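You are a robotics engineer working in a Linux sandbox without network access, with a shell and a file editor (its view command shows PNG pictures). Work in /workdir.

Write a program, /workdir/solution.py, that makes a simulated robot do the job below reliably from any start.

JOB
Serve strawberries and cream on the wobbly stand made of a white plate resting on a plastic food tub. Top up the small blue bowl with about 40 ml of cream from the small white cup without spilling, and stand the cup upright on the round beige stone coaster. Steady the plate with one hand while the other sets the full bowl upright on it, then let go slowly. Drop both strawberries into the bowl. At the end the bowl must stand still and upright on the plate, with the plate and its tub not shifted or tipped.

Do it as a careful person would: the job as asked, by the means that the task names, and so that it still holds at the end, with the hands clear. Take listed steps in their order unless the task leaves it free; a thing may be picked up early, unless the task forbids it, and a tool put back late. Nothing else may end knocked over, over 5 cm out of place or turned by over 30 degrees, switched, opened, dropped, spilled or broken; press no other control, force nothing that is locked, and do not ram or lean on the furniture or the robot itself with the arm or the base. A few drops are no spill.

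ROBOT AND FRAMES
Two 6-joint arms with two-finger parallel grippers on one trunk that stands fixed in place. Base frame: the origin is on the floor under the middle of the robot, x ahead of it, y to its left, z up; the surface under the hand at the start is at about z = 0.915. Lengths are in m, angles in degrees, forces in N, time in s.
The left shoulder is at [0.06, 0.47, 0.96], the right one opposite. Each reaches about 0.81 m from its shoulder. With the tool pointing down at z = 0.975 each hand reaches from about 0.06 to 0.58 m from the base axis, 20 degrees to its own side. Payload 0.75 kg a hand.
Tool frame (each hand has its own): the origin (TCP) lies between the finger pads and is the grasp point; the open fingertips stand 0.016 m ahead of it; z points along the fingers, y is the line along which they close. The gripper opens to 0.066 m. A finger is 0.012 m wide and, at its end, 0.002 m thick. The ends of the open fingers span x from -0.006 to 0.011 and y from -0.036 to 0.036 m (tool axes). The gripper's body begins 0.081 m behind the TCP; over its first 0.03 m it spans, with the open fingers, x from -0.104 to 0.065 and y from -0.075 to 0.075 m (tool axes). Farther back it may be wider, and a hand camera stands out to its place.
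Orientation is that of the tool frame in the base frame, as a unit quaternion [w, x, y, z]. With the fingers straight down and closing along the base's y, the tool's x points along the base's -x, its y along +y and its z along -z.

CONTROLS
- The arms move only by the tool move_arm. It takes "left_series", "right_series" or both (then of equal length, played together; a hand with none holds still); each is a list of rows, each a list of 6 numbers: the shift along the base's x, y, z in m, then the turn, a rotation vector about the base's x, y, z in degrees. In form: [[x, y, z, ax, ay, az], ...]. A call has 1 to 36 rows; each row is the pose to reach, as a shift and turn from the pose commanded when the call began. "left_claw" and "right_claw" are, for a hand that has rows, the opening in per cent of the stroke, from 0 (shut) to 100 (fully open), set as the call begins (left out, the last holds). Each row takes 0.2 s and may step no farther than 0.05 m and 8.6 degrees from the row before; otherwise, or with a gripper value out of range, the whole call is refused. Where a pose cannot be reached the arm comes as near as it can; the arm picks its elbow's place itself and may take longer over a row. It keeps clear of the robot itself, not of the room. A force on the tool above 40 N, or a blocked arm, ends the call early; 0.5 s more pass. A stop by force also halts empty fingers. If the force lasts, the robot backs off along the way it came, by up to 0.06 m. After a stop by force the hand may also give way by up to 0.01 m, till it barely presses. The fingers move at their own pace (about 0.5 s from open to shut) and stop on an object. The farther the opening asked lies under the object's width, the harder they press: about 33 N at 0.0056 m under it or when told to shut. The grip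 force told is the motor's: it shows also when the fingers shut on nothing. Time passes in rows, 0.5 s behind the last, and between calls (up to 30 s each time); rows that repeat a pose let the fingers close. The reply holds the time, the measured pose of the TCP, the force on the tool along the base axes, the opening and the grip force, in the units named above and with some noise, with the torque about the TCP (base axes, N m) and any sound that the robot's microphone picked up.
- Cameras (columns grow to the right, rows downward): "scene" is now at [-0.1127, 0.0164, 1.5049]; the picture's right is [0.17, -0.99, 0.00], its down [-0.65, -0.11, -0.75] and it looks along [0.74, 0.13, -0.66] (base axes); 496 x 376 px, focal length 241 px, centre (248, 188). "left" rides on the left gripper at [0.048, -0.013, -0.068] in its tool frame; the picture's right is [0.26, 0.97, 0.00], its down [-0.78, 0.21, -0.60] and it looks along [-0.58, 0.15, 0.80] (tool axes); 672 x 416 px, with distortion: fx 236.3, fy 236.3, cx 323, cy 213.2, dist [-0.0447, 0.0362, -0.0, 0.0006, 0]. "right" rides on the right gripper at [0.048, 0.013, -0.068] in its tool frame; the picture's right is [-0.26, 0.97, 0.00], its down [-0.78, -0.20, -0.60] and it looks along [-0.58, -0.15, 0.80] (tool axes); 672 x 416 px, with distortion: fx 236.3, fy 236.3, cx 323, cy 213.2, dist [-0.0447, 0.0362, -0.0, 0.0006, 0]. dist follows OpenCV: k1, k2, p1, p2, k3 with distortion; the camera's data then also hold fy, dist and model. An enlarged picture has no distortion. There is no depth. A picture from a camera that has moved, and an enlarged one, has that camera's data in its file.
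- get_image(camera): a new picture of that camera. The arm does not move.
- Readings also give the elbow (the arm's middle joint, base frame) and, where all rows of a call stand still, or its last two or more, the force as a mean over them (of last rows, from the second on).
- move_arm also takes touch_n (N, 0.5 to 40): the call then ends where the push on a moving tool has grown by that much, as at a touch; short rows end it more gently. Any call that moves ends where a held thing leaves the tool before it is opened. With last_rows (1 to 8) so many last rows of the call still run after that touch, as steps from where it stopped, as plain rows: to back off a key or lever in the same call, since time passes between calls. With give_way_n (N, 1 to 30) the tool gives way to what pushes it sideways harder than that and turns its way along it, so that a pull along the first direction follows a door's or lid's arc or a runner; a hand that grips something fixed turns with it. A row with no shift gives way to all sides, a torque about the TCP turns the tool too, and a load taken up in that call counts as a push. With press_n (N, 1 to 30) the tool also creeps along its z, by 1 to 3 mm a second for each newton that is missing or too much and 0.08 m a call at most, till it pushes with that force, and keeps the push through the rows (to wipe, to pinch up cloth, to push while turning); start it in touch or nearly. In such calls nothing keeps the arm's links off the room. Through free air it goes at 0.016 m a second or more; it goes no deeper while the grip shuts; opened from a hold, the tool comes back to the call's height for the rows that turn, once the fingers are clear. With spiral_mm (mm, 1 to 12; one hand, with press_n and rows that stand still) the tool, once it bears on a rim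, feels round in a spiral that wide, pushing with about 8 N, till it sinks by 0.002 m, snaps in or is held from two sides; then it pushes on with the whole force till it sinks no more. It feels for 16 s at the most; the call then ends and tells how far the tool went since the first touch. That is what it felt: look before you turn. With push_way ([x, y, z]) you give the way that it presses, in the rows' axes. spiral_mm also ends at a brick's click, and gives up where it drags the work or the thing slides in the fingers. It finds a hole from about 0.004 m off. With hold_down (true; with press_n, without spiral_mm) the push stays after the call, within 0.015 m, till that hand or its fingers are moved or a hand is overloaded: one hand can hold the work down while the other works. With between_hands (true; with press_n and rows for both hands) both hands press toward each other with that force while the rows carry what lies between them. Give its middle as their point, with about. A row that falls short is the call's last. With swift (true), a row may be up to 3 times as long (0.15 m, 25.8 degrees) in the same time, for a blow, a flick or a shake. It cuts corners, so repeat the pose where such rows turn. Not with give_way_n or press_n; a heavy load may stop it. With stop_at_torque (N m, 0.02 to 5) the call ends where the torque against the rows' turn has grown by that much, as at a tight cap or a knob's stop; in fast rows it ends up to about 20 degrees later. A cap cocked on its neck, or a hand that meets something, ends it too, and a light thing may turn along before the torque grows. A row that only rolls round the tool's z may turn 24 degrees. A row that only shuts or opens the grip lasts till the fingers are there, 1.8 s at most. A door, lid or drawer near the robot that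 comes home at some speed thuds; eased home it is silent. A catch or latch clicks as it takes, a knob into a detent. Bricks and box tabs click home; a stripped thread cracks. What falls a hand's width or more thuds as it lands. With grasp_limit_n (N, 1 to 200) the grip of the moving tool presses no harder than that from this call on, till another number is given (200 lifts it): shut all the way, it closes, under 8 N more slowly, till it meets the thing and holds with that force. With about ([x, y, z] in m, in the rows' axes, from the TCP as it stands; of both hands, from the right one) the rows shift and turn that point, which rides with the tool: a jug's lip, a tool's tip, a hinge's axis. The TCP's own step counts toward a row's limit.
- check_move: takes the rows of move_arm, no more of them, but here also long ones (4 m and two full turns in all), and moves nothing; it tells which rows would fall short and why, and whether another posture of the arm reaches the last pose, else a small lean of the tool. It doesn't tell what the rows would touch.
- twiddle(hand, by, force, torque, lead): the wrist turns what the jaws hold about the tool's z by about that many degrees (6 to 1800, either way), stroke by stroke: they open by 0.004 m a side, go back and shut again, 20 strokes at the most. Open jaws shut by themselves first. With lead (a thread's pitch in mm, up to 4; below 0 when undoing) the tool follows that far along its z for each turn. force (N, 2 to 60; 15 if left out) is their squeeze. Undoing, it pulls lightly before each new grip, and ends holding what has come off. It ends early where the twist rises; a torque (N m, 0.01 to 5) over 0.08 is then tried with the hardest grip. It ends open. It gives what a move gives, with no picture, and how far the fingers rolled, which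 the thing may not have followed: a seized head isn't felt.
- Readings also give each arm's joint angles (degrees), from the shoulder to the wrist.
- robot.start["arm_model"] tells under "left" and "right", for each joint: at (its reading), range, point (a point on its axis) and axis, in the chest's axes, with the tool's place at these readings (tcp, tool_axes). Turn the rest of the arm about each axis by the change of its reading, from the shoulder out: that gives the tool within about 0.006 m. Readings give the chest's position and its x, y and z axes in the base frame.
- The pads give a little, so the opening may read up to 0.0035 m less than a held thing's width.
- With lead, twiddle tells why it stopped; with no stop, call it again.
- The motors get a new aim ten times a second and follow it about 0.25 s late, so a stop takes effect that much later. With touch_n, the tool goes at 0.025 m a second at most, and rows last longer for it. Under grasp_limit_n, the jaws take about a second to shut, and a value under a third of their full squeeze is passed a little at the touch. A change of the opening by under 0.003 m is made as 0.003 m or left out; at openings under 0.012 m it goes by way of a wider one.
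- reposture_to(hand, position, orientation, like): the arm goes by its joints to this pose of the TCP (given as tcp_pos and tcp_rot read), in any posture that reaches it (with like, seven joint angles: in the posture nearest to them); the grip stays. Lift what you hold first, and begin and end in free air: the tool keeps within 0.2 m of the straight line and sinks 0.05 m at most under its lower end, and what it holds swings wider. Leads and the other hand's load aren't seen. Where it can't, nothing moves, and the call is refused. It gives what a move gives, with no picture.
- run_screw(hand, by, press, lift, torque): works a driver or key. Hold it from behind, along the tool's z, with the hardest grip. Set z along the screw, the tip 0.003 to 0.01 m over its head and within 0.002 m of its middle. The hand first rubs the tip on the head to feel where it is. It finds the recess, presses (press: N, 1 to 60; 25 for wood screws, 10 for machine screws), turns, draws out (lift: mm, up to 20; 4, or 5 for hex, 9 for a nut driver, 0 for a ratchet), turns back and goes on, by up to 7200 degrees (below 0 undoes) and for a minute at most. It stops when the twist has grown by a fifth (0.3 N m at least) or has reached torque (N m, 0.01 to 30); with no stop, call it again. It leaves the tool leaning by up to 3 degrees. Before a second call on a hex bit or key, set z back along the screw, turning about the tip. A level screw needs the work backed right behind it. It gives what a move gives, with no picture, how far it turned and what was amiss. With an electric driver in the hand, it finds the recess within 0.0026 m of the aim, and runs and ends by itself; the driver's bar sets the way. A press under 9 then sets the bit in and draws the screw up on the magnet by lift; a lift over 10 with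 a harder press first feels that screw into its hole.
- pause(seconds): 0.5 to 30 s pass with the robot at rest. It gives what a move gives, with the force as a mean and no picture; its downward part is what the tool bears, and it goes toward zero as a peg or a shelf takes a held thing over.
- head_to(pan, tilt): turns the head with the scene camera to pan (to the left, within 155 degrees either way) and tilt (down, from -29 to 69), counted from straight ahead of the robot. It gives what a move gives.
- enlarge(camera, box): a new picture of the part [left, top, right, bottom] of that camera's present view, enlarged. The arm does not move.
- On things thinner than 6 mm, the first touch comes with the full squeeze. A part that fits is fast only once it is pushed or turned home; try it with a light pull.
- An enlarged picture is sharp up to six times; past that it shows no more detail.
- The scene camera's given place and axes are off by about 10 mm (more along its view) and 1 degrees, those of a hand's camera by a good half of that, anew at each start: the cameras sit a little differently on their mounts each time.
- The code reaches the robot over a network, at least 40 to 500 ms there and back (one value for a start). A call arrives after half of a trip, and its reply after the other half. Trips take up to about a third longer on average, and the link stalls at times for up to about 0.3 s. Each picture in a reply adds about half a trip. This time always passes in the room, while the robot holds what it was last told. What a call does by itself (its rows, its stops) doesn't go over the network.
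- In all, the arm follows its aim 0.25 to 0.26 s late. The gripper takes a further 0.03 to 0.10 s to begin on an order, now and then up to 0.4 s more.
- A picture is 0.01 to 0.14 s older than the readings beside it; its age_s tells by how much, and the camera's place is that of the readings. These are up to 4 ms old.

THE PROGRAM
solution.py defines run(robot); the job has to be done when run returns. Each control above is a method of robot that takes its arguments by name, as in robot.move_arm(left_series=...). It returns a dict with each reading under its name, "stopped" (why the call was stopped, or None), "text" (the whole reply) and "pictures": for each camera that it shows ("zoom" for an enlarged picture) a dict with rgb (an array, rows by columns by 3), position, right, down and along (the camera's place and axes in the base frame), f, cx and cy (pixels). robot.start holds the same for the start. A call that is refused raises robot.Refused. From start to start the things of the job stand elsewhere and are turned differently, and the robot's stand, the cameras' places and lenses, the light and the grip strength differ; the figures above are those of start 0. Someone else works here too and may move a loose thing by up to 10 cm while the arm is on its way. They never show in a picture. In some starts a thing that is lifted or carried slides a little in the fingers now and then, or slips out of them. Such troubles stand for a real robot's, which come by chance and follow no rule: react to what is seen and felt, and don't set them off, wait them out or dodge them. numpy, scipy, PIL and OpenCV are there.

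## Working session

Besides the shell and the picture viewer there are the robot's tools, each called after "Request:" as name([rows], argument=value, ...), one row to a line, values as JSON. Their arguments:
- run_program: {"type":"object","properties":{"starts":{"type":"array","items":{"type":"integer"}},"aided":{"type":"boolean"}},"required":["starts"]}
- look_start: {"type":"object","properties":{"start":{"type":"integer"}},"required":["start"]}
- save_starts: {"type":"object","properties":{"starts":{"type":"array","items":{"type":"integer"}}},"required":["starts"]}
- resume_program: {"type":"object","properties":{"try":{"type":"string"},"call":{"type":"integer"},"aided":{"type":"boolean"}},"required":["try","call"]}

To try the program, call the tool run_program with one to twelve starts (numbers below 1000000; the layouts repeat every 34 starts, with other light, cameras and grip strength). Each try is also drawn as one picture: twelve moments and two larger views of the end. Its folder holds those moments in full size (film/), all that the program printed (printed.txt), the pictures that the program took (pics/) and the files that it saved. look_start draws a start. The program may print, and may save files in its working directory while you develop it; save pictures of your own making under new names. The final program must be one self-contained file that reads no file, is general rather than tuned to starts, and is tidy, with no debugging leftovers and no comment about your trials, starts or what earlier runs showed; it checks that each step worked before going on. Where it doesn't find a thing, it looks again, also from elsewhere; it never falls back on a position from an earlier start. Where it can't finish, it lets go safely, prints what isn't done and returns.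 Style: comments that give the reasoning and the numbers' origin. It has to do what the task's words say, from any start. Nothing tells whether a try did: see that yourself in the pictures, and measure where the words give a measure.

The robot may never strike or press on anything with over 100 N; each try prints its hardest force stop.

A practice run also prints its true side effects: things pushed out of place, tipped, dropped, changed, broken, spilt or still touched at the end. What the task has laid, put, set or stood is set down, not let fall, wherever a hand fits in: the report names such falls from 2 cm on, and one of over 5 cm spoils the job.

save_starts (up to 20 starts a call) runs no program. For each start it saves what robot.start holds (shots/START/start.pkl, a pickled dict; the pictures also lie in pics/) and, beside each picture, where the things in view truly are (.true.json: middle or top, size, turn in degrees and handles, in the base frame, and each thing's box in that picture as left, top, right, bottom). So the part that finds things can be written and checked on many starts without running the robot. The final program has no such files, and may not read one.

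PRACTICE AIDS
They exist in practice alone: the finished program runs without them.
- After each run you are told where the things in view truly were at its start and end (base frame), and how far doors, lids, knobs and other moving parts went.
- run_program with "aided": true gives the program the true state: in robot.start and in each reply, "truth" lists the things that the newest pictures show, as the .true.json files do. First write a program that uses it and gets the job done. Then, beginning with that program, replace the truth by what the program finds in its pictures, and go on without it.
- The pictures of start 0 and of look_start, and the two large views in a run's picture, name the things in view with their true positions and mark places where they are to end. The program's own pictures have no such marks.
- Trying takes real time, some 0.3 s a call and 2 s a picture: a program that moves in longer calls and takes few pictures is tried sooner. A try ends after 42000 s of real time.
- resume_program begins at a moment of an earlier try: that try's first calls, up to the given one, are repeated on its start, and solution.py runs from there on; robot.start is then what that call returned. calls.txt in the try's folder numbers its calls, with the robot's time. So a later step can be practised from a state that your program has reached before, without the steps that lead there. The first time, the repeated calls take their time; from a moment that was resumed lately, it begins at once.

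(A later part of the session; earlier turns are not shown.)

```bash
cd /workdir && cat dev/p4_map.py dev/wrap.py dev/f1.py
```

```text
# --------------------------------------------------------------------- map

# Pan and tilt in degrees: first the view of the whole counter, then others.
HEAD_POSES = [(-8, 42), (-26, 46), (14, 46), (-8, 33)]
MOVED = 0.006  # the head finds a thing again within a third of this


class Item:
    """A thing on the map: where its foot was last seen, and whether that is taken to hold."""

    def __init__(self, shape, floor=None):
        self.shape, self.name = shape, shape.name
        self.floor = floor  # how far above its foot other things stand on it
        self.foot, self.sure = None, False

    @property
    def model(self):
        return self.shape.at(self.foot)

    @property
    def top(self):
        return self.foot + UP * self.shape.height

    @property
    def seat(self):
        return self.foot + UP * self.floor

    def bears(self, foot, within):
        return foot is not None and abs(foot[Z] - self.seat[Z]) < 0.002 and apart(foot, self.foot) < within


class Scene:
    """Where the things stand, as the head camera sees them."""

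    def __init__(self, head, arms):
        self.head, self.arms = head, arms
        self.plate, self.coaster = Item(PLATE, PLATE_FLOOR), Item(COASTER, COASTER.height)
        self.bowl, self.cup = Item(BOWL), Item(CUP)
        self.berries = [Item(BERRY), Item(BERRY)]  # those that are not in the bowl yet
        self.television = None
        self.levelled = False

    def items(self):
        """The things that are not in a hand."""
        held = [arm.load.item for arm in self.arms if arm.load]
        return [item for item in (self.plate, self.coaster, self.bowl, self.cup, *self.berries) if item not in held]

    def standing(self, but=None):
        return [item for item in self.items() if item.foot is not None and item is not but]

    def obstacles(self, arm, target=None, leeway=0.0, over_counter=0.014):
        """What the arm must clear; the fingertips may come close to the target and the counter.

        The margins cover the map's error and the arm's sag; leeway adds to them.
        """
        def about(item, obstacle):
            return sparing(obstacle) if item is target else obstacle

        counter = counter_top(over_counter + leeway)
        found = [sparing(counter) if target else counter]
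        for item in self.standing():
            lift = PLATE_FLOOR if item is self.plate else 0  # the plate's rim overhangs
            found.append(about(item, post(item.foot + UP * lift, item.shape.radius, item.shape.height - lift,
                                          0.012 + leeway)))
        if self.plate.foot is not None:
            found.append(about(self.plate, post(self.plate.foot - UP * TUB_HEIGHT, TUB_RADIUS, TUB_HEIGHT,
                                                0.012 + leeway)))
        if self.television is not None:
            found += television_blocks(self.television, leeway)
        return found + [ball_cluster(*other.balls(), 0.03 + leeway) for other in self.arms if other is not arm]

    def hide(self, view, item, foot):
        """Mark what other things hide of an item at this foot."""
        for other in self.standing(but=item):
            if abs(other.top[Z] - foot[Z] - item.shape.height) > 0.015 and view.eye[Z] > other.top[Z]:
                in_front = other.top[Z] > foot[Z] + item.shape.height
            else:
                in_front = apart(view.eye, other.foot) < apart(view.eye, foot)
            if in_front and other is not self.coaster:
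                view.cover(other.shape.surface(other.foot), 0.002)

    def fit(self, eye, item, guess, leeway):
        """Fit the item's outline near a guess, in an enlarged picture; the fit gives its shift."""
        model = item.shape.at(guess)
        view = eye.look(model, leeway)
        self.hide(view, item, guess)
        search = leeway * view.focal / view.depth(guess)
        if item is self.plate and not self.levelled:
            # The plate's known size and height tell how the head camera is truly tilted, and how high.
            fit = Fit(lambda x: view.moved(x[2:] - [*x[:2], 0, 0, 0, 0], view.eye), model, np.zeros(8),
                      spread(0.05, 0.05, *[0.01] * 3, *[rad(1)] * 3), search, PLATE.rough, tries=4)
            self.levelled = fit.holds(0.75, 0.7)
            self.head.error += (fit.mean[2:].reshape(2, 3) @ view.axes.T).ravel() * self.levelled
            return fit
        return fit_standing(view, model, search, item.shape.rough)

    def measure(self, eye, item, guess, leeway):
        fit = self.fit(eye, item, guess, leeway)
        return guess + [*fit.mean[:2], 0] if fit.holds(0.65, 0.4) and fit.score > 0.13 * fit.seen else None

    def seek(self, eye, item, near=None, within=np.inf):
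        """Search one camera's whole view for the item: on the plate, on the coaster, on the counter."""
        whole, others = eye.look(), self.standing(but=item)
        bearers = [other for other in others if other.floor and not item.floor]
        for other in others:
            if not other.floor:
                whole.cover(other.shape.surface(other.foot), 0.001)
        for bearer in (*bearers, None):
            if bearer is None and self.plate in others:
                whole.cover(PLATE.surface(self.plate.foot), 0.001)
            height = bearer.seat[Z] if bearer else COUNTER + TUB_HEIGHT * (item is self.plate)
            for guess in candidates(whole, item.shape, height):
                if bearer and not bearer.bears(guess, bearer.shape.radius - 0.01):
                    continue
                if near is None or apart(guess, near) < within:
                    foot = self.measure(eye, item, guess, 0.022)
                    if foot is not None and all(other.floor or apart(foot, other.foot) > 0.02 for other in others):
                        return foot
        return None

    def locate(self, item):
        """Make sure of the item's place: where it was, else anywhere, with the head turned several ways."""
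        self.head.turn_to(HEAD_POSES[0])
        foot = None if item.foot is None else self.measure(self.head, item, item.foot, 0.012)
        for angles in HEAD_POSES:
            if foot is None:
                self.head.turn_to(angles)
                foot = self.seek(self.head, item)
        self.head.turn_to(HEAD_POSES[0])
        item.sure = foot is not None
        if item.sure:
            item.foot = foot

    def review(self, spot):
        """Look whether a thing near a spot has been moved; what an arm hides counts as unmoved."""
        for item in self.standing():
            if apart(item.foot, spot) < 0.2:
                foot = self.measure(self.head, item, item.foot, 0.012)
                if foot is None:
                    foot = self.seek(self.head, item, item.foot, 0.13)
                if foot is not None and apart(foot, item.foot) > MOVED:
                    item.foot = foot
                    raise Trouble(f"the {item.name} has been moved")

    def find_television(self):
        for angles in HEAD_POSES:
            self.head.turn_to(angles)
            corner = television_corner(self.head.look())
            if corner is not None:
                view = self.head.look(television_edges(corner), 0.04)
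                fit = fit_standing(view, television_edges(corner), 0.03 * view.focal / view.depth(corner))
                self.television = corner + [*fit.mean[:2], 0] if fit.holds(0.5) else corner
                break
        self.head.turn_to(HEAD_POSES[0])

    def cream_in(self, item, inside):
        """The cream's level in a vessel as the head sees it, or None."""
        fit = self.fit(self.head, item, item.foot, 0.008)
        return cream_level(fit.view_of(fit.mean), item.foot, inside) if fit.holds(0.7, 0.6) else None

    def sight(self, arm, item):
        """Correct the hand's place on the map by what its camera shows of the item; gives that picture."""
        if arm.landmark is not item:
            arm.doubt = arm.doubt + spread(0.004, 0.004, 0.002, *[0] * 6)  # the map's error from thing to thing
            arm.landmark = item
        leeway = 0.005 + 1.8 * arm.uncertainty(item.top)
        view = arm.look(item.model, leeway)
        self.hide(view, item, item.foot)
        if arm.load:
            view.cover(arm.load.item.shape.surface(*arm.load_pose()), 0.002)
        fit = Fit(lambda error: arm.mounted(view, error), item.model, arm.error, arm.doubt,
                  leeway * view.focal / np.linalg.norm(item.top - view.eye), item.shape.rough, tries=8)
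        change = fit.mean - arm.error
        # 30 is far beyond what chance gives for the five things that an outline tells.
        if not fit.holds(0.6, 0.2) or change @ fit.prior_info @ change > 30:
            raise Trouble(f"the {arm.side} camera does not show the {item.name} where it was")
        arm.error, arm.doubt = fit.mean, fit.cov + DRIFT / 20
        return fit.view_of(fit.mean)


# ======================= DEV ONLY =======================
import sys, time, pickle, traceback
np.set_printoptions(precision=1, suppress=True, linewidth=220)
_S = dict(n=0, t=0.0, truth={}, calls=0, t0=time.time())
_LOG = open('log.txt', 'w')
def log(*a):
    print(f"[{_S['t']:6.1f} c{_S['calls']}]", *a, file=_LOG, flush=True)
def _overlay(fit, label):
    v = fit.view_of(fit.mean); im = np.ascontiguousarray(v.rgb.copy()); m = v.covered > 0
    im[m] = (im[m] * 0.7).astype(np.uint8) + np.uint8([0, 0, 60])
    c, p, px0, n = trace(fit.view_of(fit.prior), fit.model)
    for u in px0[::3]:
        if np.all(np.abs(u) < 5000): cv2.circle(im, tuple(int(round(x)) for x in u), 1, (255, 255, 0), -1)
    c, p, px, n = trace(v, fit.model)
    if len(p) and hasattr(fit, 'fine'):
        d, f = nearest_edges(v, c, px, n, fit.fine, fit.per_mm); good = (f > 0) & (np.abs(d) < .7 * fit.fine)
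        for u, g in zip(px, good):
            if np.all(np.abs(u) < 5000): cv2.circle(im, tuple(int(round(x)) for x in u), 1, (0, 255, 0) if g else (255, 0, 255), -1)
    cv2.putText(im, f'{label} {fit.support:.2f} {fit.seen:.2f}', (5, im.shape[0] - 8), 0, .6, (255, 255, 0), 2)
    return im
_fit_init = Fit.__init__
def _fit(self, *a, **k):
    _fit_init(self, *a, **k)
    f = sys._getframe(1)
    while f.f_code.co_name in ('fit_standing', 'fit', 'measure', 'new'): f = f.f_back
    it = f.f_locals.get('item'); label = f.f_code.co_name + ('_' + it.name[:5] if it is not None else '')
    _S['n'] += 1
    cv2.imwrite(f"f{_S['n']:03d}_{label}.jpg", _overlay(self, label)[..., ::-1], [1, 88])
    x = self.mean - self.prior
    log(f"  f{_S['n']:03d} {label} sup {self.support:.2f} seen {self.seen:.2f} score {self.score:.2f}/{self.score_unmoved:.2f} chi {x @ self.prior_info @ x:.0f} d", x[:3] * 1000, np.degrees(x[3:]) if len(x) > 3 else '')
Fit.__init__ = _fit
def _wrap(cls, name, after=None, before=None):
    old = getattr(cls, name)
    def new(self, *a, **k):
        if before: before(self, a)
        try:
            r = old(self, *a, **k)
        except Trouble as e:
            if not hasattr(e, 'told'): log('TROUBLE in', name, e); e.told = True
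            raise
        if after: after(self, a, r)
        return r
    setattr(cls, name, new)
def _ang(r): return np.degrees([bearing(r[:, Z]), -np.arcsin(np.clip(r[Z, Z], -1, 1))]).round()
def _keep(job, name):
    arms = [{k: v for k, v in vars(a).items() if k not in ('robot', 'stated', 'camera', 'load', 'landmark')} for a in job.arms]
    sc = job.scene; items = [sc.plate, sc.coaster, sc.bowl, sc.cup, *sc.berries]
    for d, a in zip(arms, job.arms):
        d['cams'] = [c and (c.eye, c.axes) for c in (a.stated, a.camera)]
        d['ld'] = a.load and (items.index(a.load.item), a.load.foot, a.load.rot, a.load.width)
    st = dict(arms=arms, feet=[(i.foot, i.sure) for i in items], tv=sc.television, head=job.head.error, job={k: getattr(job, k) for k in ('first_level', 'level', 'to_keep', 'poured', 'steadying')})
    pickle.dump(st, open(f"state_c{_S['calls']}_{name}.pkl", 'wb'))
def _step(s, a, n):
    log('==', n, *[getattr(x, 'name', getattr(x, 'side', '')) for x in a], f"(real {time.time() - _S['t0']:.0f})")
    if n in ('pour', 'stand_cup', 'serve_bowl', 'take_bowl', 'add_berries', 'inspect', 'top_up_bowl'): _keep(s, n)
for _n in [n for n, f in vars(Job).items() if callable(f) and not isinstance(f, staticmethod) and not n.startswith(('_', 'choose', 'rate', 'clear', 'is_', 'missing', 'steepest', 'pick', 'travel', 'withdraw', 'find', 'attempt'))]:
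    _wrap(Job, _n, before=lambda s, a, n=_n: _step(s, a, n))
_wrap(Job, 'pick', after=lambda s, a, r: log(f'    pick merit {a[0][r]:.2f}'))
_wrap(Job, 'read_level', after=lambda s, a, r: log(f'    LEVEL {a[0].name} {r * 1000:.2f}'))
_wrap(Arm, 'line', after=lambda s, a, r: log(f'    line {s.side[0]} to', a[0] * 1000, _ang(a[1]), 'miss', (s.tcp - a[0]) * 1000, np.degrees(spin_between(a[1], s.rot))))
_wrap(Arm, 'travel', after=lambda s, a, r: log(f'    travel {s.side[0]} to', a[0] * 1000, _ang(a[1]), 'q', np.degrees(s.joints).round(), 'miss', (s.tcp - a[0]) * 1000, 'learnt', np.degrees(s.learnt[:, 1:3]).round(1).tolist()))
_wrap(Arm, 'grip', after=lambda s, a, r: log(f'    grip {s.side[0]} {a[0]:.4f} ->', s.opening, _S['last'][s.side + '_grasp_force'], 'tcp', s.tcp * 1000))
_wrap(Scene, 'sight', after=lambda s, a, r: log(f'    {a[0].side[0]} error', a[0].error[:3] * 1000, np.degrees(a[0].error[3:]), 'tcp', a[0].tcp * 1000, _ang(a[0].rot)))
_wrap(Arm, 'check_load', after=lambda s, a, r: log('    load', s.opening, s.load.foot * 1000, 'foot', s.load_pose()[0] * 1000, 'axis', np.degrees(s.load_pose()[1][:2, Z])))
def _near(foot, key):
    c = [np.array(v) for k, v in _S['truth'].items() if key in k[0]]
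    return (foot - min(c, key=lambda p: apart(p, foot)))[:2] * 1000 if c and foot is not None else ''
_wrap(Scene, 'locate', after=lambda s, a, r: log('    located', a[0].name, a[0].sure, None if a[0].foot is None else a[0].foot * 1000, 'vs truth', _near(a[0].foot, a[0].name)))
_wrap(Scene, 'find_television', after=lambda s, a, r: log('    tv', None if s.television is None else (s.television - s.plate.foot)[:2] * 1000, 'head', s.head.error[:3] * 1000, np.degrees(s.head.error[3:])))
class _Robot:
    def __init__(self, robot):
        self._r = robot; self.start = robot.start; self.Refused = robot.Refused; self._note(robot.start)
    def _note(self, r):
        _S['t'] = r.get('time', _S['t'])
        if 'left_grasp_force' in r: _S['last'] = r
        seen = {}
        for t in r.get('truth') or []:
            k = (t['name'], seen.get(t['name'], 0)); seen[t['name']] = k[1] + 1
            old = _S['truth'].get(k); _S['truth'][k] = t['centre']
            twin = 'strawberry' in k[0] and any('strawberry' in q[0] and q != k and np.abs(np.subtract(v, t['centre'])).max() < .0006 for q, v in _S.get('old', {}).items())
            if old is not None and k[0] != 'lid' and not twin and (np.abs(np.subtract(old, t['centre'])).max() > 0.0006 or _S.get(k) != t.get('tilt')): log('      truth', k[0], np.array(t['centre']) * 1000, 'tilt', t.get('tilt'))
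            _S[k] = t.get('tilt')
            if 'strawberry' in k[0]: _S.setdefault('old', {})[k] = t['centre']
        if r.get('stopped'): log('STOPPED', r['stopped'])
        for line in r.get('text', '').split('\n'):
            if 'sound' in line.lower() or 'thud' in line.lower(): log('SOUND', line)
    def __getattr__(self, name):
        def call(*a, **k):
            try:
                r = getattr(self._r, name)(*a, **k)
            except self.Refused as e:
                _S['calls'] += 1; log('REFUSED', name, e); raise
            _S['calls'] += 1; self._note(r); return r
        return call
_run = run
def run(robot):
    try:
        _run(_Robot(robot))
    except Exception:
        log(traceback.format_exc()); print(traceback.format_exc()[-600:])
    log('real time', round(time.time() - _S['t0']), 'cpu', round(time.process_time()))
import time,sys
exec(''.join(open(f).read() for f in('p1_geom.py','p2_vision.py','p3_robot.py','p4_map.py','p5_job.py')))
from lay import layouts
import pickle
np.set_printoptions(precision=1,suppress=True,linewidth=200)
ST=pickle.load(open('../shots/0/start.pkl','rb'))
def fake(th):
    j=Job(type('R',(),dict(start=ST)))
    for a in j.arms: a.read=TUCKED[a.side]; a.opening=STROKE
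    j.head.whole=type('V',(),dict(eye=np.array([-.11,-.02,1.505])))
    sc=j.scene; P=th['side plate']; g=lambda p,z=COUNTER:np.array([p[0],p[1],z])
    sc.plate.foot=g(P,.978); sc.bowl.foot=g(th['meal bowl']); sc.cup.foot=g(th['toothpick cup']); sc.coaster.foot=g(P+[.16,-.13,0]); sc.berries[0].foot=g(P+[-.01,.24,0]); sc.berries[1].foot=g(P+[-.04,.36,0]); sc.television=g(P+[0,-.309,0])
    return j
NAMES='counter plate coaster bowl cup b b tub tv button tvback tvfoot tvfoot2 arm joints'.split()
def worst(arm,poses,hand,obs,names=NAMES):
    r=rooms(arm.shoulder,inverse(arm.shoulder,*poses),hand,obs).min(-2); return f'{names[r.argmin()]}:{r.min():.1f}'
D=lambda a:f'{np.degrees(a):.0f}'
def azp(rot): return D(bearing(rot[:,Z]))+'/'+D(-np.arcsin(rot[Z,Z]))
if __name__=='__main__':
  for h in (0,.001,.002,.003): print(h,[D(tilt_that_keeps(v*1e-6,h)) for v in (53,30,18.5,13,8,3)])
  for s,th in layouts().items():
    j=fake(th); R,L=j.right,j.left; j.to_keep=13e-6; sc=j.scene; t=time.time(); az,p=j.choose_cup_grasp(); h=R.hand(STROKE); lv=aim(0,p).T; ld=Load(sc.cup,lv@(-UP*CUP_GRIP),lv)
    w=POURS[j.pick(j.rate_pours(ld,j.steepest()))]; spots,costs=around(sc.coaster.top,.011); k,a=j.pick(j.rate_places(R,ld,spots,STROKE,sc.coaster)-costs[:,None])
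    o=f'{s:2d} cup {D(az)}/{D(p)} '+worst(R,way_in(sc.cup.foot+UP*CUP_GRIP,aim(az,p),[0,.04,.09]),h,sc.obstacles(R,sc.cup))
    o+=f' pour {D(w[0])},{D(w[1])},{w[2]*1000:.0f} '+worst(R,pouring_pose(ld,sc.bowl,w,rad(np.linspace(0,74,20))),h,sc.obstacles(R))
    o+=f' put {D(AZIMUTHS[a])},{k} '+worst(R,way_in(spots[k]+UP*CUP_GRIP,aim(AZIMUTHS[a],p),[0,.03,.06]),h,sc.obstacles(R,sc.coaster))
    sc.cup.foot=spots[k]; j.level=.036
    tcp,rot=j.choose_plate_pinch(); o+=f' | plate {azp(rot)} '+worst(L,way_in(tcp,rot,[0,.025,.05]),L.hand(.04),sc.obstacles(L,sc.plate)); L.read=inverse(L.shoulder,tcp,rot)
    az,ld=j.choose_bowl_grasp(); tcp,rot=ld.tool_pose(sc.bowl.foot,turn(Z,az)); h=R.hand(RIM_OPENING)
    o+=f' | bowl {D(az)} {azp(rot)} s{np.sign(ld.foot[1]):.0f} '+worst(R,way_in(tcp,rot,[0,.04,.08]),h,sc.obstacles(R,sc.bowl))
    spot=sc.plate.seat; a=AZIMUTHS[j.rate_places(R,ld,spot[None],RIM_OPENING,sc.plate).argmax()]; o+=f' put {D(a)} '+worst(R,way_in(*ld.tool_pose(spot,turn(Z,a)),[0,.03,.06]),h,sc.obstacles(R,sc.plate))
    sc.bowl.foot=spot
    if s in (6,8,10):
      for b in sc.berries:
        tcp,rot=j.choose_berry_grasp(b); o+=f' | b {azp(rot)} '+worst(L,way_in(tcp,rot,[0,.045,.09]),L.hand(.052),sc.obstacles(L,b))
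      tcp,rot=j.choose_drop(); o+=f' drop {azp(rot)} {(tcp+rot@PAD-sc.bowl.top)*1000} {np.degrees(inverse(L.shoulder,tcp,rot)).round()} '+worst(L,way_in(tcp,rot,[0]),L.hand(.045),sc.obstacles(L,sc.bowl))
    print(o,f'{time.time()-t:.1f}s')
```

```bash
cd /workdir && sed -n 1,300p dev/p5_job.py
```

```text
# --------------------------------------------------------------------- job

AZIMUTHS = rad(np.arange(-180, 180, 7.5))
CUP_GRIP = 0.033  # TCP above the cup's foot: the pads then lie on its belly
RIM_OPENING = 0.024  # leaves 10 mm on either side of the bowl's wall
BERRY_OPENING = 0.052
PORTION = 40e-6  # cubic metres of cream
STEEPEST = rad(84)  # the cup is as good as empty at this tilt
# Folded in front of the shoulder and turned outward, an arm leaves the head's view free.
TUCKED = {"left": rad([20, -37, 106, 0, 111, 0]), "right": rad([-20, -37, 106, 0, 111, 0])}
ATTEMPTS = 6


def way_in(tcp, rot, distances):
    """Poses on the straight way along the fingers to a pose, on a new last axis."""
    return tcp[..., None, :] - np.array(distances)[:, None] * rot[..., None, :, Z], rot[..., None, :, :]


def rate(arm, poses, hand, obstacles):
    """Merit of each option: by the least room over its poses, and a little by its wrist's twist."""
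    joints = inverse(arm.shoulder, *poses)
    merits = np.full(joints.shape[:-2], -100.0)
    reached = np.all((joints > Q_LOW) & (joints < Q_HIGH), (-2, -1))
    twist = np.sum(joints[reached][..., [3, 5]] ** 2, -1).max(-1)
    merits[reached] = merit(rooms(arm.shoulder, joints[reached], hand, obstacles).min(-2)) - 0.03 * twist
    return merits


def around(spot, distance):
    """A spot, and six more at a distance round it; each with a small cost for being off."""
    offsets = np.vstack([np.zeros(3), heading(np.arange(6) * np.pi / 3)])
    return spot + distance * offsets, 0.3 * np.linalg.norm(offsets, axis=1)


def tilt_that_keeps(amount, depth_at_lip):
    """The cup's tilt at which this much cream stands in it, that deep over its lip."""
    tilts = np.linspace(STEEPEST, rad(1), 84)[:, None]
    heights = np.linspace(*CUP_INSIDE[[0, -1], 1], 48)
    radii = inner_radius(CUP_INSIDE, heights)
    # Of each slice of the cup, the cream fills the part beyond a chord.
    chords = np.clip((CUP.rim - ((CUP.height - heights) * np.cos(tilts) + depth_at_lip) / np.sin(tilts)) / radii, -1, 1)
    areas = radii ** 2 * (np.arccos(chords) - chords * np.sqrt(1 - chords ** 2))
    return np.interp(amount, areas.mean(1) * np.ptp(heights), tilts[:, 0])


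# The ways to pour: toward an azimuth, with the fingers pointing by a twist beside
# that, and with the lip aside of the bowl's middle, where its mouth is hardly shorter.
POURS = np.stack(np.meshgrid(AZIMUTHS, rad(np.arange(-30, 31, 10)), np.linspace(-0.016, 0.016, 5)), -1).reshape(-1, 3)


def pouring_pose(load, bowl, pour, tilt):
    """The cup's lip just past the bowl's middle, its lowest point 7 mm over the rim."""
    azimuth, twist, aside = np.moveaxis(pour, -1, 0)
    axes = turn(Z, azimuth) @ turn(Y, tilt)
    hanging = np.max([(CUP.height - z) * np.cos(tilt) + (r - CUP.top_radius) * np.sin(tilt) for r, z in CUP.profile], 0)
    lip = bowl.top + 0.003 * heading(azimuth) + axes[..., Y] * aside[..., None] + UP * (0.007 + hanging)[..., None]
    return load.tool_pose(lip - apply(axes, [CUP.top_radius, 0, CUP.height]), axes @ turn(Z, twist))


def rim_pinch(bowl, pitch, side, depth):
    """The bowl pinched by its left (side 1) or right wall, the fingertips this deep under the rim."""
    rot = turn(X, -side * BOWL_FLARE) @ aim(0, pitch)
    height = BOWL.height - depth + 0.010  # the tips end 10 mm under the pads' middle
    tcp = np.array([0, side * (inner_radius(BOWL_INSIDE, height) + BOWL_WALL / 2), height]) - rot @ PAD
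    return Load(bowl, -tcp @ rot, rot.T)


class Job:
    """The steps of the job. Each goes on from whatever state it finds, so it can be repeated."""

    def __init__(self, robot):
        self.robot = robot
        self.left, self.right = self.arms = Arm(robot, "left"), Arm(robot, "right")
        self.head = Head(robot, self.arms)
        self.scene = Scene(self.head, self.arms)
        self.random = np.random.default_rng(0)
        self.troubles = 0  # in the present step
        self.first_level = self.level = None  # of the cream in the bowl
        self.to_keep = None  # the cream that is to stay in the cup
        self.poured = False  # since the level was last read
        self.steadying = False

    # Choosing, finding and recovering

    def pick(self, merits):
        """Index of the best option; after a trouble, chance picks among the good ones."""
        if merits.max() < merit(np.array([0.2])):
            raise Trouble("there is no room for the hand")
        merits = merits + self.random.normal(0, 0.05 * self.troubles, merits.shape)
        return np.unravel_index(merits.argmax(), merits.shape)

    def travel(self, arm, tcp, rot):
        """Keep well above the counter on the way, since things on it may be moved meanwhile."""
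        arm.travel(tcp, rot, self.scene.obstacles(arm, leeway=0.005 + 0.6 * arm.uncertainty(tcp) ** 2 / 0.04,
                                                  over_counter=0.055))

    def tuck(self, arm):
        if np.abs(arm.joints - TUCKED[arm.side]).max() > rad(10):
            self.travel(arm, *forward(arm.shoulder, TUCKED[arm.side])[1:])

    def withdraw(self, arm):
        if arm.way_out:
            arm.line(*arm.way_out, CLOSE)
            arm.way_out = None

    def overlook(self, arm, item):
        """Look at an item from afar and, as far as the arm's reach allows, from above."""
        pitches = rad([65, 80, 95])
        rots = aim(AZIMUTHS[:, None], pitches)
        tcps = item.top - 0.22 * rots @ arm.stated.axes[Z]
        choice = self.pick(rate(arm, way_in(tcps, rots, [0]), arm.hand(STROKE), self.scene.obstacles(arm, leeway=0.03))
                           + pitches)
        arm.grip(STROKE)
        self.travel(arm, tcps[choice], rots[choice])
        if not arm.camera:
            arm.calibrate()
        self.scene.review(item.foot)
        return self.scene.sight(arm, item)

    def introduce(self, arm):
        """Before a hand goes near anything, find it on the map by the biggest thing there."""
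        if not arm.camera or arm.uncertainty(arm.tcp) > 0.03:
            self.overlook(arm, self.scene.plate)

    def find(self, *items):
        """Make sure of where things are: with the head, or else with the cameras of free hands."""
        scene = self.scene
        for item in items:
            if not item.sure:
                scene.locate(item)
            for arm in (self.right, self.left):
                if not item.sure and scene.plate.sure and self.is_free(arm):
                    self.overlook(arm, scene.plate)
                    foot = scene.seek(arm, item)
                    self.tuck(arm)
                    if foot is not None:
                        item.foot, item.sure = foot, True
            if not item.sure:
                raise Trouble(f"the {item.name} is nowhere to be seen")

    def is_free(self, arm):
        return not arm.load and not (arm is self.left and self.steadying)

    def stand_aside(self, arm, item, leeway):
        """Hold the load, near where it is now, so that the arm does not hide an item from the head."""
        spots = arm.tcp + np.stack(np.meshgrid(*[np.arange(-3, 4) * 0.05] * 2, [0, 0.06]), -1).reshape(-1, 1, 3)
        swings = rad(np.arange(-75, 76, 15))
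        rots = turn(Z, swings) @ arm.rot
        poses = way_in(spots, rots, [0])
        merits = rate(arm, poses, arm.hand(), self.scene.obstacles(arm, leeway=0.01, over_counter=0.055))
        merits += 0.3 * np.maximum(rate(arm, poses, arm.hand(), [self.head.sightline(item, leeway)]), -10)
        spot, swing = self.pick(merits - 3 * np.linalg.norm(spots - arm.tcp, axis=-1) - 0.3 * np.abs(swings))
        self.travel(arm, spots[spot, 0], rots[swing])

    def take_stock(self):
        """After a trouble: back out the way the hands came, clear the head's view and look anew."""
        for arm in self.arms:
            if arm.load:
                with contextlib.suppress(Trouble):
                    arm.check_load(0.006)
            if self.is_free(arm) and arm.way_out:
                arm.grip(arm.approach_opening)
            if arm.load or self.is_free(arm):
                self.withdraw(arm)
            arm.doubt = arm.doubt + DRIFT
        for arm in self.arms:
            if self.is_free(arm):
                self.tuck(arm)
            elif arm.load:
                self.stand_aside(arm, arm.landmark if arm.landmark in self.scene.standing() else self.scene.plate, 0.06)
        for item in self.scene.items():
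            self.scene.locate(item)

    def attempt(self, step):
        for self.troubles in range(ATTEMPTS):
            try:
                if self.troubles:
                    self.take_stock()
                step()
                return True
            except (Trouble, self.robot.Refused) as trouble:
                print(f"Trouble: {trouble}.")
        return False

    # Taking and setting down

    def approach(self, arm, item, tcp, rot, opening, distances):
        """Come in along the fingers, with a look at the item from each distance."""
        stops = way_in(tcp, rot, distances)[0]
        arm.grip(opening)
        self.travel(arm, stops[0], rot)
        self.scene.review(item.foot)
        self.scene.sight(arm, item)
        arm.way_out, arm.approach_opening = (stops[0], rot), opening
        for stop in stops[1:]:
            arm.reach(stop, rot, CLOSE, 0.003)
            self.scene.sight(arm, item)
        if np.linalg.norm(arm.tcp - stops[-1]) > 0.002:
            arm.reach(stops[-1], rot, CLOSE, 0.0015)
            self.scene.sight(arm, item)
        arm.reach(tcp, rot, CLOSE, 0.0015)

    def rate_places(self, arm, load, spots, opening, bearer):
        """Merit of standing the load on each spot, turned to each azimuth, and drawing back."""
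        poses = way_in(*load.tool_pose(spots[:, None], turn(Z, AZIMUTHS)), [0, 0.03, 0.06])
        return rate(arm, poses, arm.hand(opening), self.scene.obstacles(arm, bearer or load.item))

    def set_down(self, arm, bearer, spots, costs, over):
        """Stand the load on the best of some spots, on a bearer or on the counter; let go and draw back."""
        load, opening = arm.load, arm.approach_opening
        spot, azimuth = self.pick(self.rate_places(arm, load, spots, opening, bearer) - costs[:, None])
        spot, axes = spots[spot], turn(Z, AZIMUTHS[azimuth])
        self.travel(arm, *load.tool_pose(spot + UP * over, axes))
        arm.way_out = arm.tcp, arm.rot
        if bearer:
            self.scene.review(spot)
        for height in (0.022, 0.008):
            arm.check_load()
            if bearer:
                self.scene.sight(arm, bearer)
            arm.reach(*load.tool_pose(spot + UP * height, axes), CLOSE)
        self.touch_down(arm, *load.tool_pose(spot, axes))
        load.item.foot = np.append(arm.load_pose()[0][:2], spot[Z])
        arm.way_out = arm.tcp - 0.07 * arm.rot[:, Z], arm.rot
        arm.let_go(opening)
        if load.item.shape is CUP:
            # The open fingers clear its belly by only 3 mm a side, so they leave it by sight.
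            self.scene.sight(arm, load.item)
        arm.line(arm.tcp - 0.025 * arm.rot[:, Z], arm.rot, CREEP, learn=False)
        self.withdraw(arm)

    @staticmethod
    def touch_down(arm, tcp, rot):
        """Lower by small steps till the hand stops following: friction hides the force of a touch."""
        for height in np.arange(0.004, -0.016, -0.002):
            arm.line(tcp + UP * height, rot, CREEP, learn=False)
            if arm.tcp[Z] - tcp[Z] - height > 0.0035:
                return
        raise Trouble(f"the {arm.load.item.name} finds no support")

    # The cup

    def steepest(self):
        """The tilt to pour at. In the time given, the cream drains till it stands 3 mm over the lip."""
        return tilt_that_keeps(self.to_keep, 0.003)

    def rate_pours(self, load, steepest):
        poses = pouring_pose(load, self.scene.bowl, POURS[:, None], np.linspace(0, steepest, 5))
        merits = rate(self.right, poses, self.right.hand(2 * CUP.radius), self.scene.obstacles(self.right))
        return merits - POURS ** 2 @ [0, 2, 2000]

    def choose_cup_grasp(self):
        """The cup keeps its pitch in the hand, so that must suit taking, pouring and setting down."""
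        arm, scene, takes, sequels = self.right, self.scene, [], []
        spots, costs = around(scene.coaster.seat, 0.011)
        pitches = rad([36, 39, 42, 46, 50, 55, 62])
        for pitch in pitches:
            load = Load(scene.cup, -UP * CUP_GRIP @ aim(0, pitch), aim(0, pitch).T)
            takes.append(rate(arm, way_in(*load.tool_pose(scene.cup.foot, turn(Z, AZIMUTHS)), [0, 0.04, 0.09]),
                              arm.hand(STROKE), scene.obstacles(arm, scene.cup)))
            sequels.append(self.rate_pours(load, self.steepest()).max()
                           + np.max(self.rate_places(arm, load, spots, STROKE, scene.coaster) - costs[:, None]))
        pitch = np.argmax(np.max(takes, 1) + sequels)
        return AZIMUTHS[self.pick(takes[pitch])], pitches[pitch]

    def take_cup(self):
        arm, cup = self.right, self.scene.cup
        if arm.load:
            return
        self.find(cup)
        self.introduce(arm)
        azimuth, pitch = self.choose_cup_grasp()
        self.approach(arm, cup, cup.foot + UP * CUP_GRIP, aim(azimuth, pitch), STROKE, [0.09, 0.055, 0.03])
        arm.grip(0, limit=30, seconds=1.6)
        if not 0.050 < arm.opening < 0.063:
            raise Trouble("the fingers did not close on the cup")
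        foot = cup.foot
        arm.hold(cup, azimuth)
        arm.check_load()
        arm.reach(*arm.load.tool_pose(foot + UP * 0.05, turn(Z, azimuth)), CLOSE, 0.005)
        arm.check_load()

    def read_level(self, item, inside):
        """The cream's level in a vessel, from the head or else from a free hand above it."""
        level = self.scene.cream_in(item, inside)
        arm = self.left if self.right.load else self.right
        if level is None:
            self.introduce(arm)
            level = cream_level(self.overlook(arm, item), item.foot, inside)
            self.tuck(arm)
        if level is None:
            raise Trouble(f"the cream's level in the {item.name} does not show")
        return level

    def pour(self, amount):
        """Pour in one brisk motion: a slow trickle would run back down the cup's wall."""
        arm, scene = self.right, self.scene
        steepest = self.steepest()
```

```bash
cd /workdir && sed -n 300,600p dev/p5_job.py
```

```text
        steepest = self.steepest()
        ready = max(tilt_that_keeps(self.to_keep + amount, 0) - rad(14), 0.0)
        way = POURS[self.pick(self.rate_pours(arm.load, steepest))]

        def pose(tilt):
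            return pouring_pose(arm.load, scene.bowl, way, np.asarray(tilt))

        def tip(start, end):
            arm.follow(lambda t: inverse(arm.shoulder, *pose(start + (end - start) * t)), CARRY)

        tcp, rot = pose(0.0)
        self.travel(arm, tcp + UP * 0.025, rot)
        arm.way_out = tcp + UP * 0.025, rot
        scene.review(scene.bowl.foot)
        arm.check_load()
        scene.sight(arm, scene.bowl)
        arm.reach(*pose(0.0), CLOSE, 0.003)
        tip(0.0, ready)
        arm.check_load()
        scene.sight(arm, scene.bowl)
        arm.reach(*pose(ready), CLOSE)
        fractions = np.concatenate([eased(17), np.ones(5), 1 - eased(12)])
        arm.send(inverse(arm.shoulder, *pose(ready + (steepest - ready) * fractions)))
        self.poured = True
        tip(ready, 0.0)
        self.withdraw(arm)

    def missing(self):
        return PORTION - volume(BOWL_INSIDE, self.first_level, self.level)

    def top_up_bowl(self):
        scene = self.scene
        self.find(scene.plate, scene.coaster, scene.bowl)
        if self.to_keep is None:
            self.find(scene.cup)
            self.first_level = self.level = self.read_level(scene.bowl, BOWL_INSIDE)
            self.to_keep = volume(CUP_INSIDE, CUP_INSIDE[0, 1], self.read_level(scene.cup, CUP_INSIDE)) - PORTION
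        # Within 6 ml is "about" right, and so little could not be poured cleanly.
        while self.missing() > 6e-6:
            if not self.poured:
                if self.to_keep < -PORTION / 2:
                    raise Trouble("the cup has run out of cream")
                self.take_cup()
                self.pour(self.missing())
            if self.right.load:
                self.stand_aside(self.right, scene.bowl, 0.01)
            self.level = self.read_level(scene.bowl, BOWL_INSIDE)
            self.to_keep -= self.missing()
            self.poured = False
        print(f"Poured {(PORTION - self.missing()) * 1e6:.0f} ml of cream.")

    def stand_cup(self):
        arm, cup, coaster = self.right, self.scene.cup, self.scene.coaster
        within = COASTER.radius - CUP.profile[0, 0] - 0.005
        if not coaster.bears(cup.foot, within):
            self.take_cup()
            self.find(coaster)
            self.set_down(arm, coaster, *around(coaster.seat, 0.011), 0.06)
        self.tuck(arm)
        self.find(cup)
        if not coaster.bears(cup.foot, within):
            raise Trouble("the cup does not stand on the coaster")

    # The plate and the bowl

    def choose_plate_pinch(self):
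        """The fingers lie flat on the flange, the camera above it; they may come in slantwise."""
        arm, plate = self.left, self.scene.plate
        slants = rad([0, -15, 15, -30, 30])
        rots = turn(Z, AZIMUTHS[:, None]) @ turn(Y, FLANGE_SLOPE) @ turn(Z, slants) @ aim(0, 0, -np.pi / 2)
        tcps = plate.foot + UP * 0.0168 - 0.086 * heading(AZIMUTHS[:, None]) - rots @ PAD
        choice = self.pick(rate(arm, way_in(tcps, rots, [0, 0.025, 0.05]), arm.hand(0.04),
                                self.scene.obstacles(arm, plate)) - slants ** 2)
        return tcps[choice], rots[choice]

    def steady_plate(self):
        arm, scene = self.left, self.scene
        self.introduce(arm)
        tcp, rot = self.choose_plate_pinch()
        arm.grip(0.04)
        # From the level of the rim its outline is a thin line, so the first looks are from above.
        above = tcp - 0.07 * rot[:, Z] + UP * 0.08
        self.travel(arm, above, rot)
        scene.review(tcp)
        scene.sight(arm, scene.plate)
        arm.way_out, arm.approach_opening = (above, rot), 0.04
        for distance, height in ((0.05, 0.035), (0.045, 0), (0.028, 0)):
            arm.reach(tcp - distance * rot[:, Z] + UP * height, rot, CLOSE)
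            scene.sight(arm, scene.plate)
        arm.way_out = tcp - 0.045 * rot[:, Z], rot
        arm.grip(0.022)
        for speed in (CLOSE, CREEP):
            arm.reach(tcp, rot, speed, 0.001)
            scene.sight(arm, scene.plate)
        arm.reach(tcp, rot, CREEP, 0.0008)
        # A light squeeze lets the plate lie as it does, rather than as the pads do.
        arm.grip(0, limit=6, seconds=2.4)
        scene.sight(arm, scene.plate)
        self.steadying = True

    def release_plate(self):
        arm = self.left
        if self.steadying:
            self.steadying = False
            arm.let_go(0.022)
            arm.line(*arm.way_out, CREEP)
            arm.way_out = arm.tcp + UP * 0.07, arm.rot
            self.withdraw(arm)

    def clear_of_plate(self):
        """Where the bowl can rise past the plate's rim."""
        bowl, plate = self.scene.bowl, self.scene.plate
        missing = (PLATE.radius + BOWL.radius + 0.025 - apart(bowl.foot, plate.foot)) * (bowl.foot[Z] < plate.foot[Z])
        return bowl.foot + max(missing, 0) * heading(bearing(bowl.foot - plate.foot))

    def choose_bowl_grasp(self):
        arm, scene, options = self.right, self.scene, []
        depth = np.clip(BOWL.height - self.level - 0.004, 0.014, 0.021)  # the tips stay out of the cream
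        hand, obstacles = arm.hand(RIM_OPENING), scene.obstacles(arm, scene.bowl)
        raised = self.clear_of_plate() + UP * np.array([0.01, 0.11])[:, None]
        for side in (-1, 1):
            for pitch in rad([50, 60, 70, 80, 90]):
                load = rim_pinch(scene.bowl, pitch, side, depth)
                take = rate(arm, way_in(*load.tool_pose(scene.bowl.foot, turn(Z, AZIMUTHS)), [0, 0.04, 0.08]),
                            hand, obstacles)
                take += rate(arm, load.tool_pose(raised, turn(Z, AZIMUTHS[:, None])), hand, obstacles) / 2
                put = self.rate_places(arm, load, scene.plate.seat[None], RIM_OPENING, scene.plate)
                options.append((take.max() + put.max(), take, load))
        _, take, load = max(options, key=lambda option: option[0])
        return AZIMUTHS[self.pick(take)], load

    def take_bowl(self):
        arm, bowl = self.right, self.scene.bowl
        if arm.load:
            return
        self.find(bowl)
        azimuth, load = self.choose_bowl_grasp()
        axes, clear = turn(Z, azimuth), self.clear_of_plate()
        self.approach(arm, bowl, *load.tool_pose(bowl.foot, axes), RIM_OPENING, [0.08, 0.05, 0.025])
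        arm.grip(0, seconds=1.2)
        foot = bowl.foot
        arm.hold(bowl, azimuth)
        arm.check_load(0.007)
        arm.reach(*arm.load.tool_pose(foot + UP * 0.008, axes), CREEP, 0.003)
        arm.check_load()
        arm.reach(*arm.load.tool_pose(clear + UP * 0.010, axes), CLOSE, 0.004)
        arm.way_out = arm.load.tool_pose(np.append(clear[:2], self.scene.plate.seat[Z] + 0.045), axes)
        self.withdraw(arm)
        arm.check_load()

    def serve_bowl(self):
        scene = self.scene
        plate, bowl = scene.plate, scene.bowl
        within = 0.015  # then it stands in the plate's well, and over the tub
        if not plate.bears(bowl.foot, within):
            self.find(plate)
            if not self.steadying:
                self.steady_plate()
            self.take_bowl()
            self.set_down(self.right, plate, plate.seat[None], np.zeros(1), 0.045)
        self.tuck(self.right)
        self.release_plate()
        self.find(bowl)
        if not plate.bears(bowl.foot, within):
            raise Trouble("the bowl does not stand in the middle of the plate")

    # The strawberries

    def choose_berry_grasp(self, berry):
        arm = self.left
        pitches = rad([50, 60, 70, 80, 90])
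        rots = aim(AZIMUTHS[:, None], pitches)
        tcps = berry.foot + UP * 0.014 - rots @ PAD  # where it is widest
        choice = self.pick(rate(arm, way_in(tcps, rots, [0, 0.045, 0.09]), arm.hand(BERRY_OPENING),
                                self.scene.obstacles(arm, berry)) - 0.5 * (pitches - rad(70)) ** 2)
        return tcps[choice], rots[choice]

    def take_berry(self, berry):
        arm = self.left
        self.find(berry)
        self.introduce(arm)
        self.approach(arm, berry, *self.choose_berry_grasp(berry), BERRY_OPENING, [0.09, 0.045])
        arm.grip(0, limit=3, seconds=2.4)  # soft food keeps a dent from 7 N on
        if not 0.018 < arm.opening < 0.042:
            raise Trouble("the fingers did not close on the strawberry")
        arm.hold(berry, 0.0)
        self.withdraw(arm)
        arm.check_load()

    def choose_drop(self):
        """A pose with the pads in the bowl's mouth: as low and as central as the arm's reach allows."""
        arm, bowl = self.left, self.scene.bowl
        spots, costs = around(bowl.top, 0.012)
        pitches, lifts = rad([8, 16, 25, 35, 50, 65]), np.array([0, 0.01, 0.02])
        rots = aim(AZIMUTHS[:, None], pitches)
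        # Flatter fingers must stay higher to clear the near rim.
        heights = lifts[:, None, None] + np.maximum(0.024 - 0.028 * np.tan(pitches), 0.002)
        tcps = spots[:, None, None, None] + UP * heights[..., None] - rots @ PAD
        merits = rate(arm, way_in(tcps, rots, [0]), arm.hand(0.045), self.scene.obstacles(arm, bowl))
        choice = self.pick(merits - costs[:, None, None, None] - 30 * heights)
        return tcps[choice], rots[choice[2:]]

    def drop_berry(self):
        arm, scene = self.left, self.scene
        self.find(scene.bowl)
        tcp, rot = self.choose_drop()
        self.travel(arm, tcp + UP * 0.055, rot)
        arm.way_out = tcp + UP * 0.055, rot
        for height in (0.025, 0):
            scene.sight(arm, scene.bowl)
            arm.reach(tcp + UP * height, rot, CLOSE, 0.003)
        arm.check_load()
        berry, arm.load = arm.load.item, None
        arm.grip(0.045, limit=3)
        self.withdraw(arm)
        # One that has bounced out would lie on the plate or beside it.
        berry.shape = FALLEN_BERRY
        berry.foot = scene.seek(self.head, berry, scene.bowl.foot, 0.2)
        if berry.foot is not None:
            raise Trouble("the strawberry has missed the bowl")
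        scene.berries.remove(berry)

    def add_berries(self):
        while self.scene.berries:
            if not self.left.load:
                self.take_berry(self.scene.berries[0])
            self.drop_berry()
        self.tuck(self.left)

    # Beginning and ending

    def survey(self):
        """Draw each hand straight back to its shoulder, which needs no map; turn it aside, and look."""
        for arm in self.arms:
            arm.sync()
            start, goal = arm.joints, TUCKED[arm.side]
            folded = np.array([start[0], *goal[1:5], start[5]])
            arm.follow(lambda t: start + (folded - start) * t[:, None], FREE)
            arm.follow(lambda t: folded + (goal - folded) * t[:, None], FREE)
        for item in self.scene.items():
            self.scene.locate(item)
        self.scene.find_television()
        self.find(*self.scene.items())

    def inspect(self):
        """With the hands clear, see that all still holds; redo what does not."""
        scene = self.scene
        was = scene.plate.foot
        scene.plate.sure = scene.bowl.sure = scene.cup.sure = False
        self.find(scene.plate, scene.bowl, scene.cup)
        if apart(scene.plate.foot, was) > MOVED:
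            print(f"The plate has shifted by {apart(scene.plate.foot, was) * 1000:.0f} mm.")
        self.stand_cup()
        self.serve_bowl()
        self.tuck(self.left)

    def give_up(self):
        """Stand whatever is held on a free part of the counter, and take the hands away."""
        self.release_plate()
        for arm in self.arms:
            if arm.load:
                self.withdraw(arm)
                # On a line with the plate, or behind it, there is counter for sure.
                spots = self.scene.plate.foot * [1, 1, 0] + [(x, y, COUNTER) for x in (0, 0.06, 0.12)
                                                            for y in np.arange(-0.24, 0.37, 0.04)]
                free = np.min([room(spots[:, None], arm.load.ball()[3:])[:, 0]
                               for room in self.scene.obstacles(arm)[1:]], 0) > 1.5
                self.set_down(arm, None, spots, 10.0 * ~free + apart(spots, arm.tcp), 0.06)
            self.tuck(arm)


def run(robot):
    job = Job(robot)
    steps = [(job.survey, "finding the things"),
             (job.top_up_bowl, "topping up the bowl"),
             (job.stand_cup, "standing the cup on the coaster"),
             (job.serve_bowl, "setting the bowl on the plate"),
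             (job.add_berries, "dropping the strawberries in"),
             (job.inspect, "checking the result")]
    for k, (step, _) in enumerate(steps):
        if not job.attempt(step):
            job.attempt(job.give_up)
            print("Not done:", ", ".join(name for _, name in steps[k:]) + ".")
            return
    print("The strawberries and cream are served.")
```

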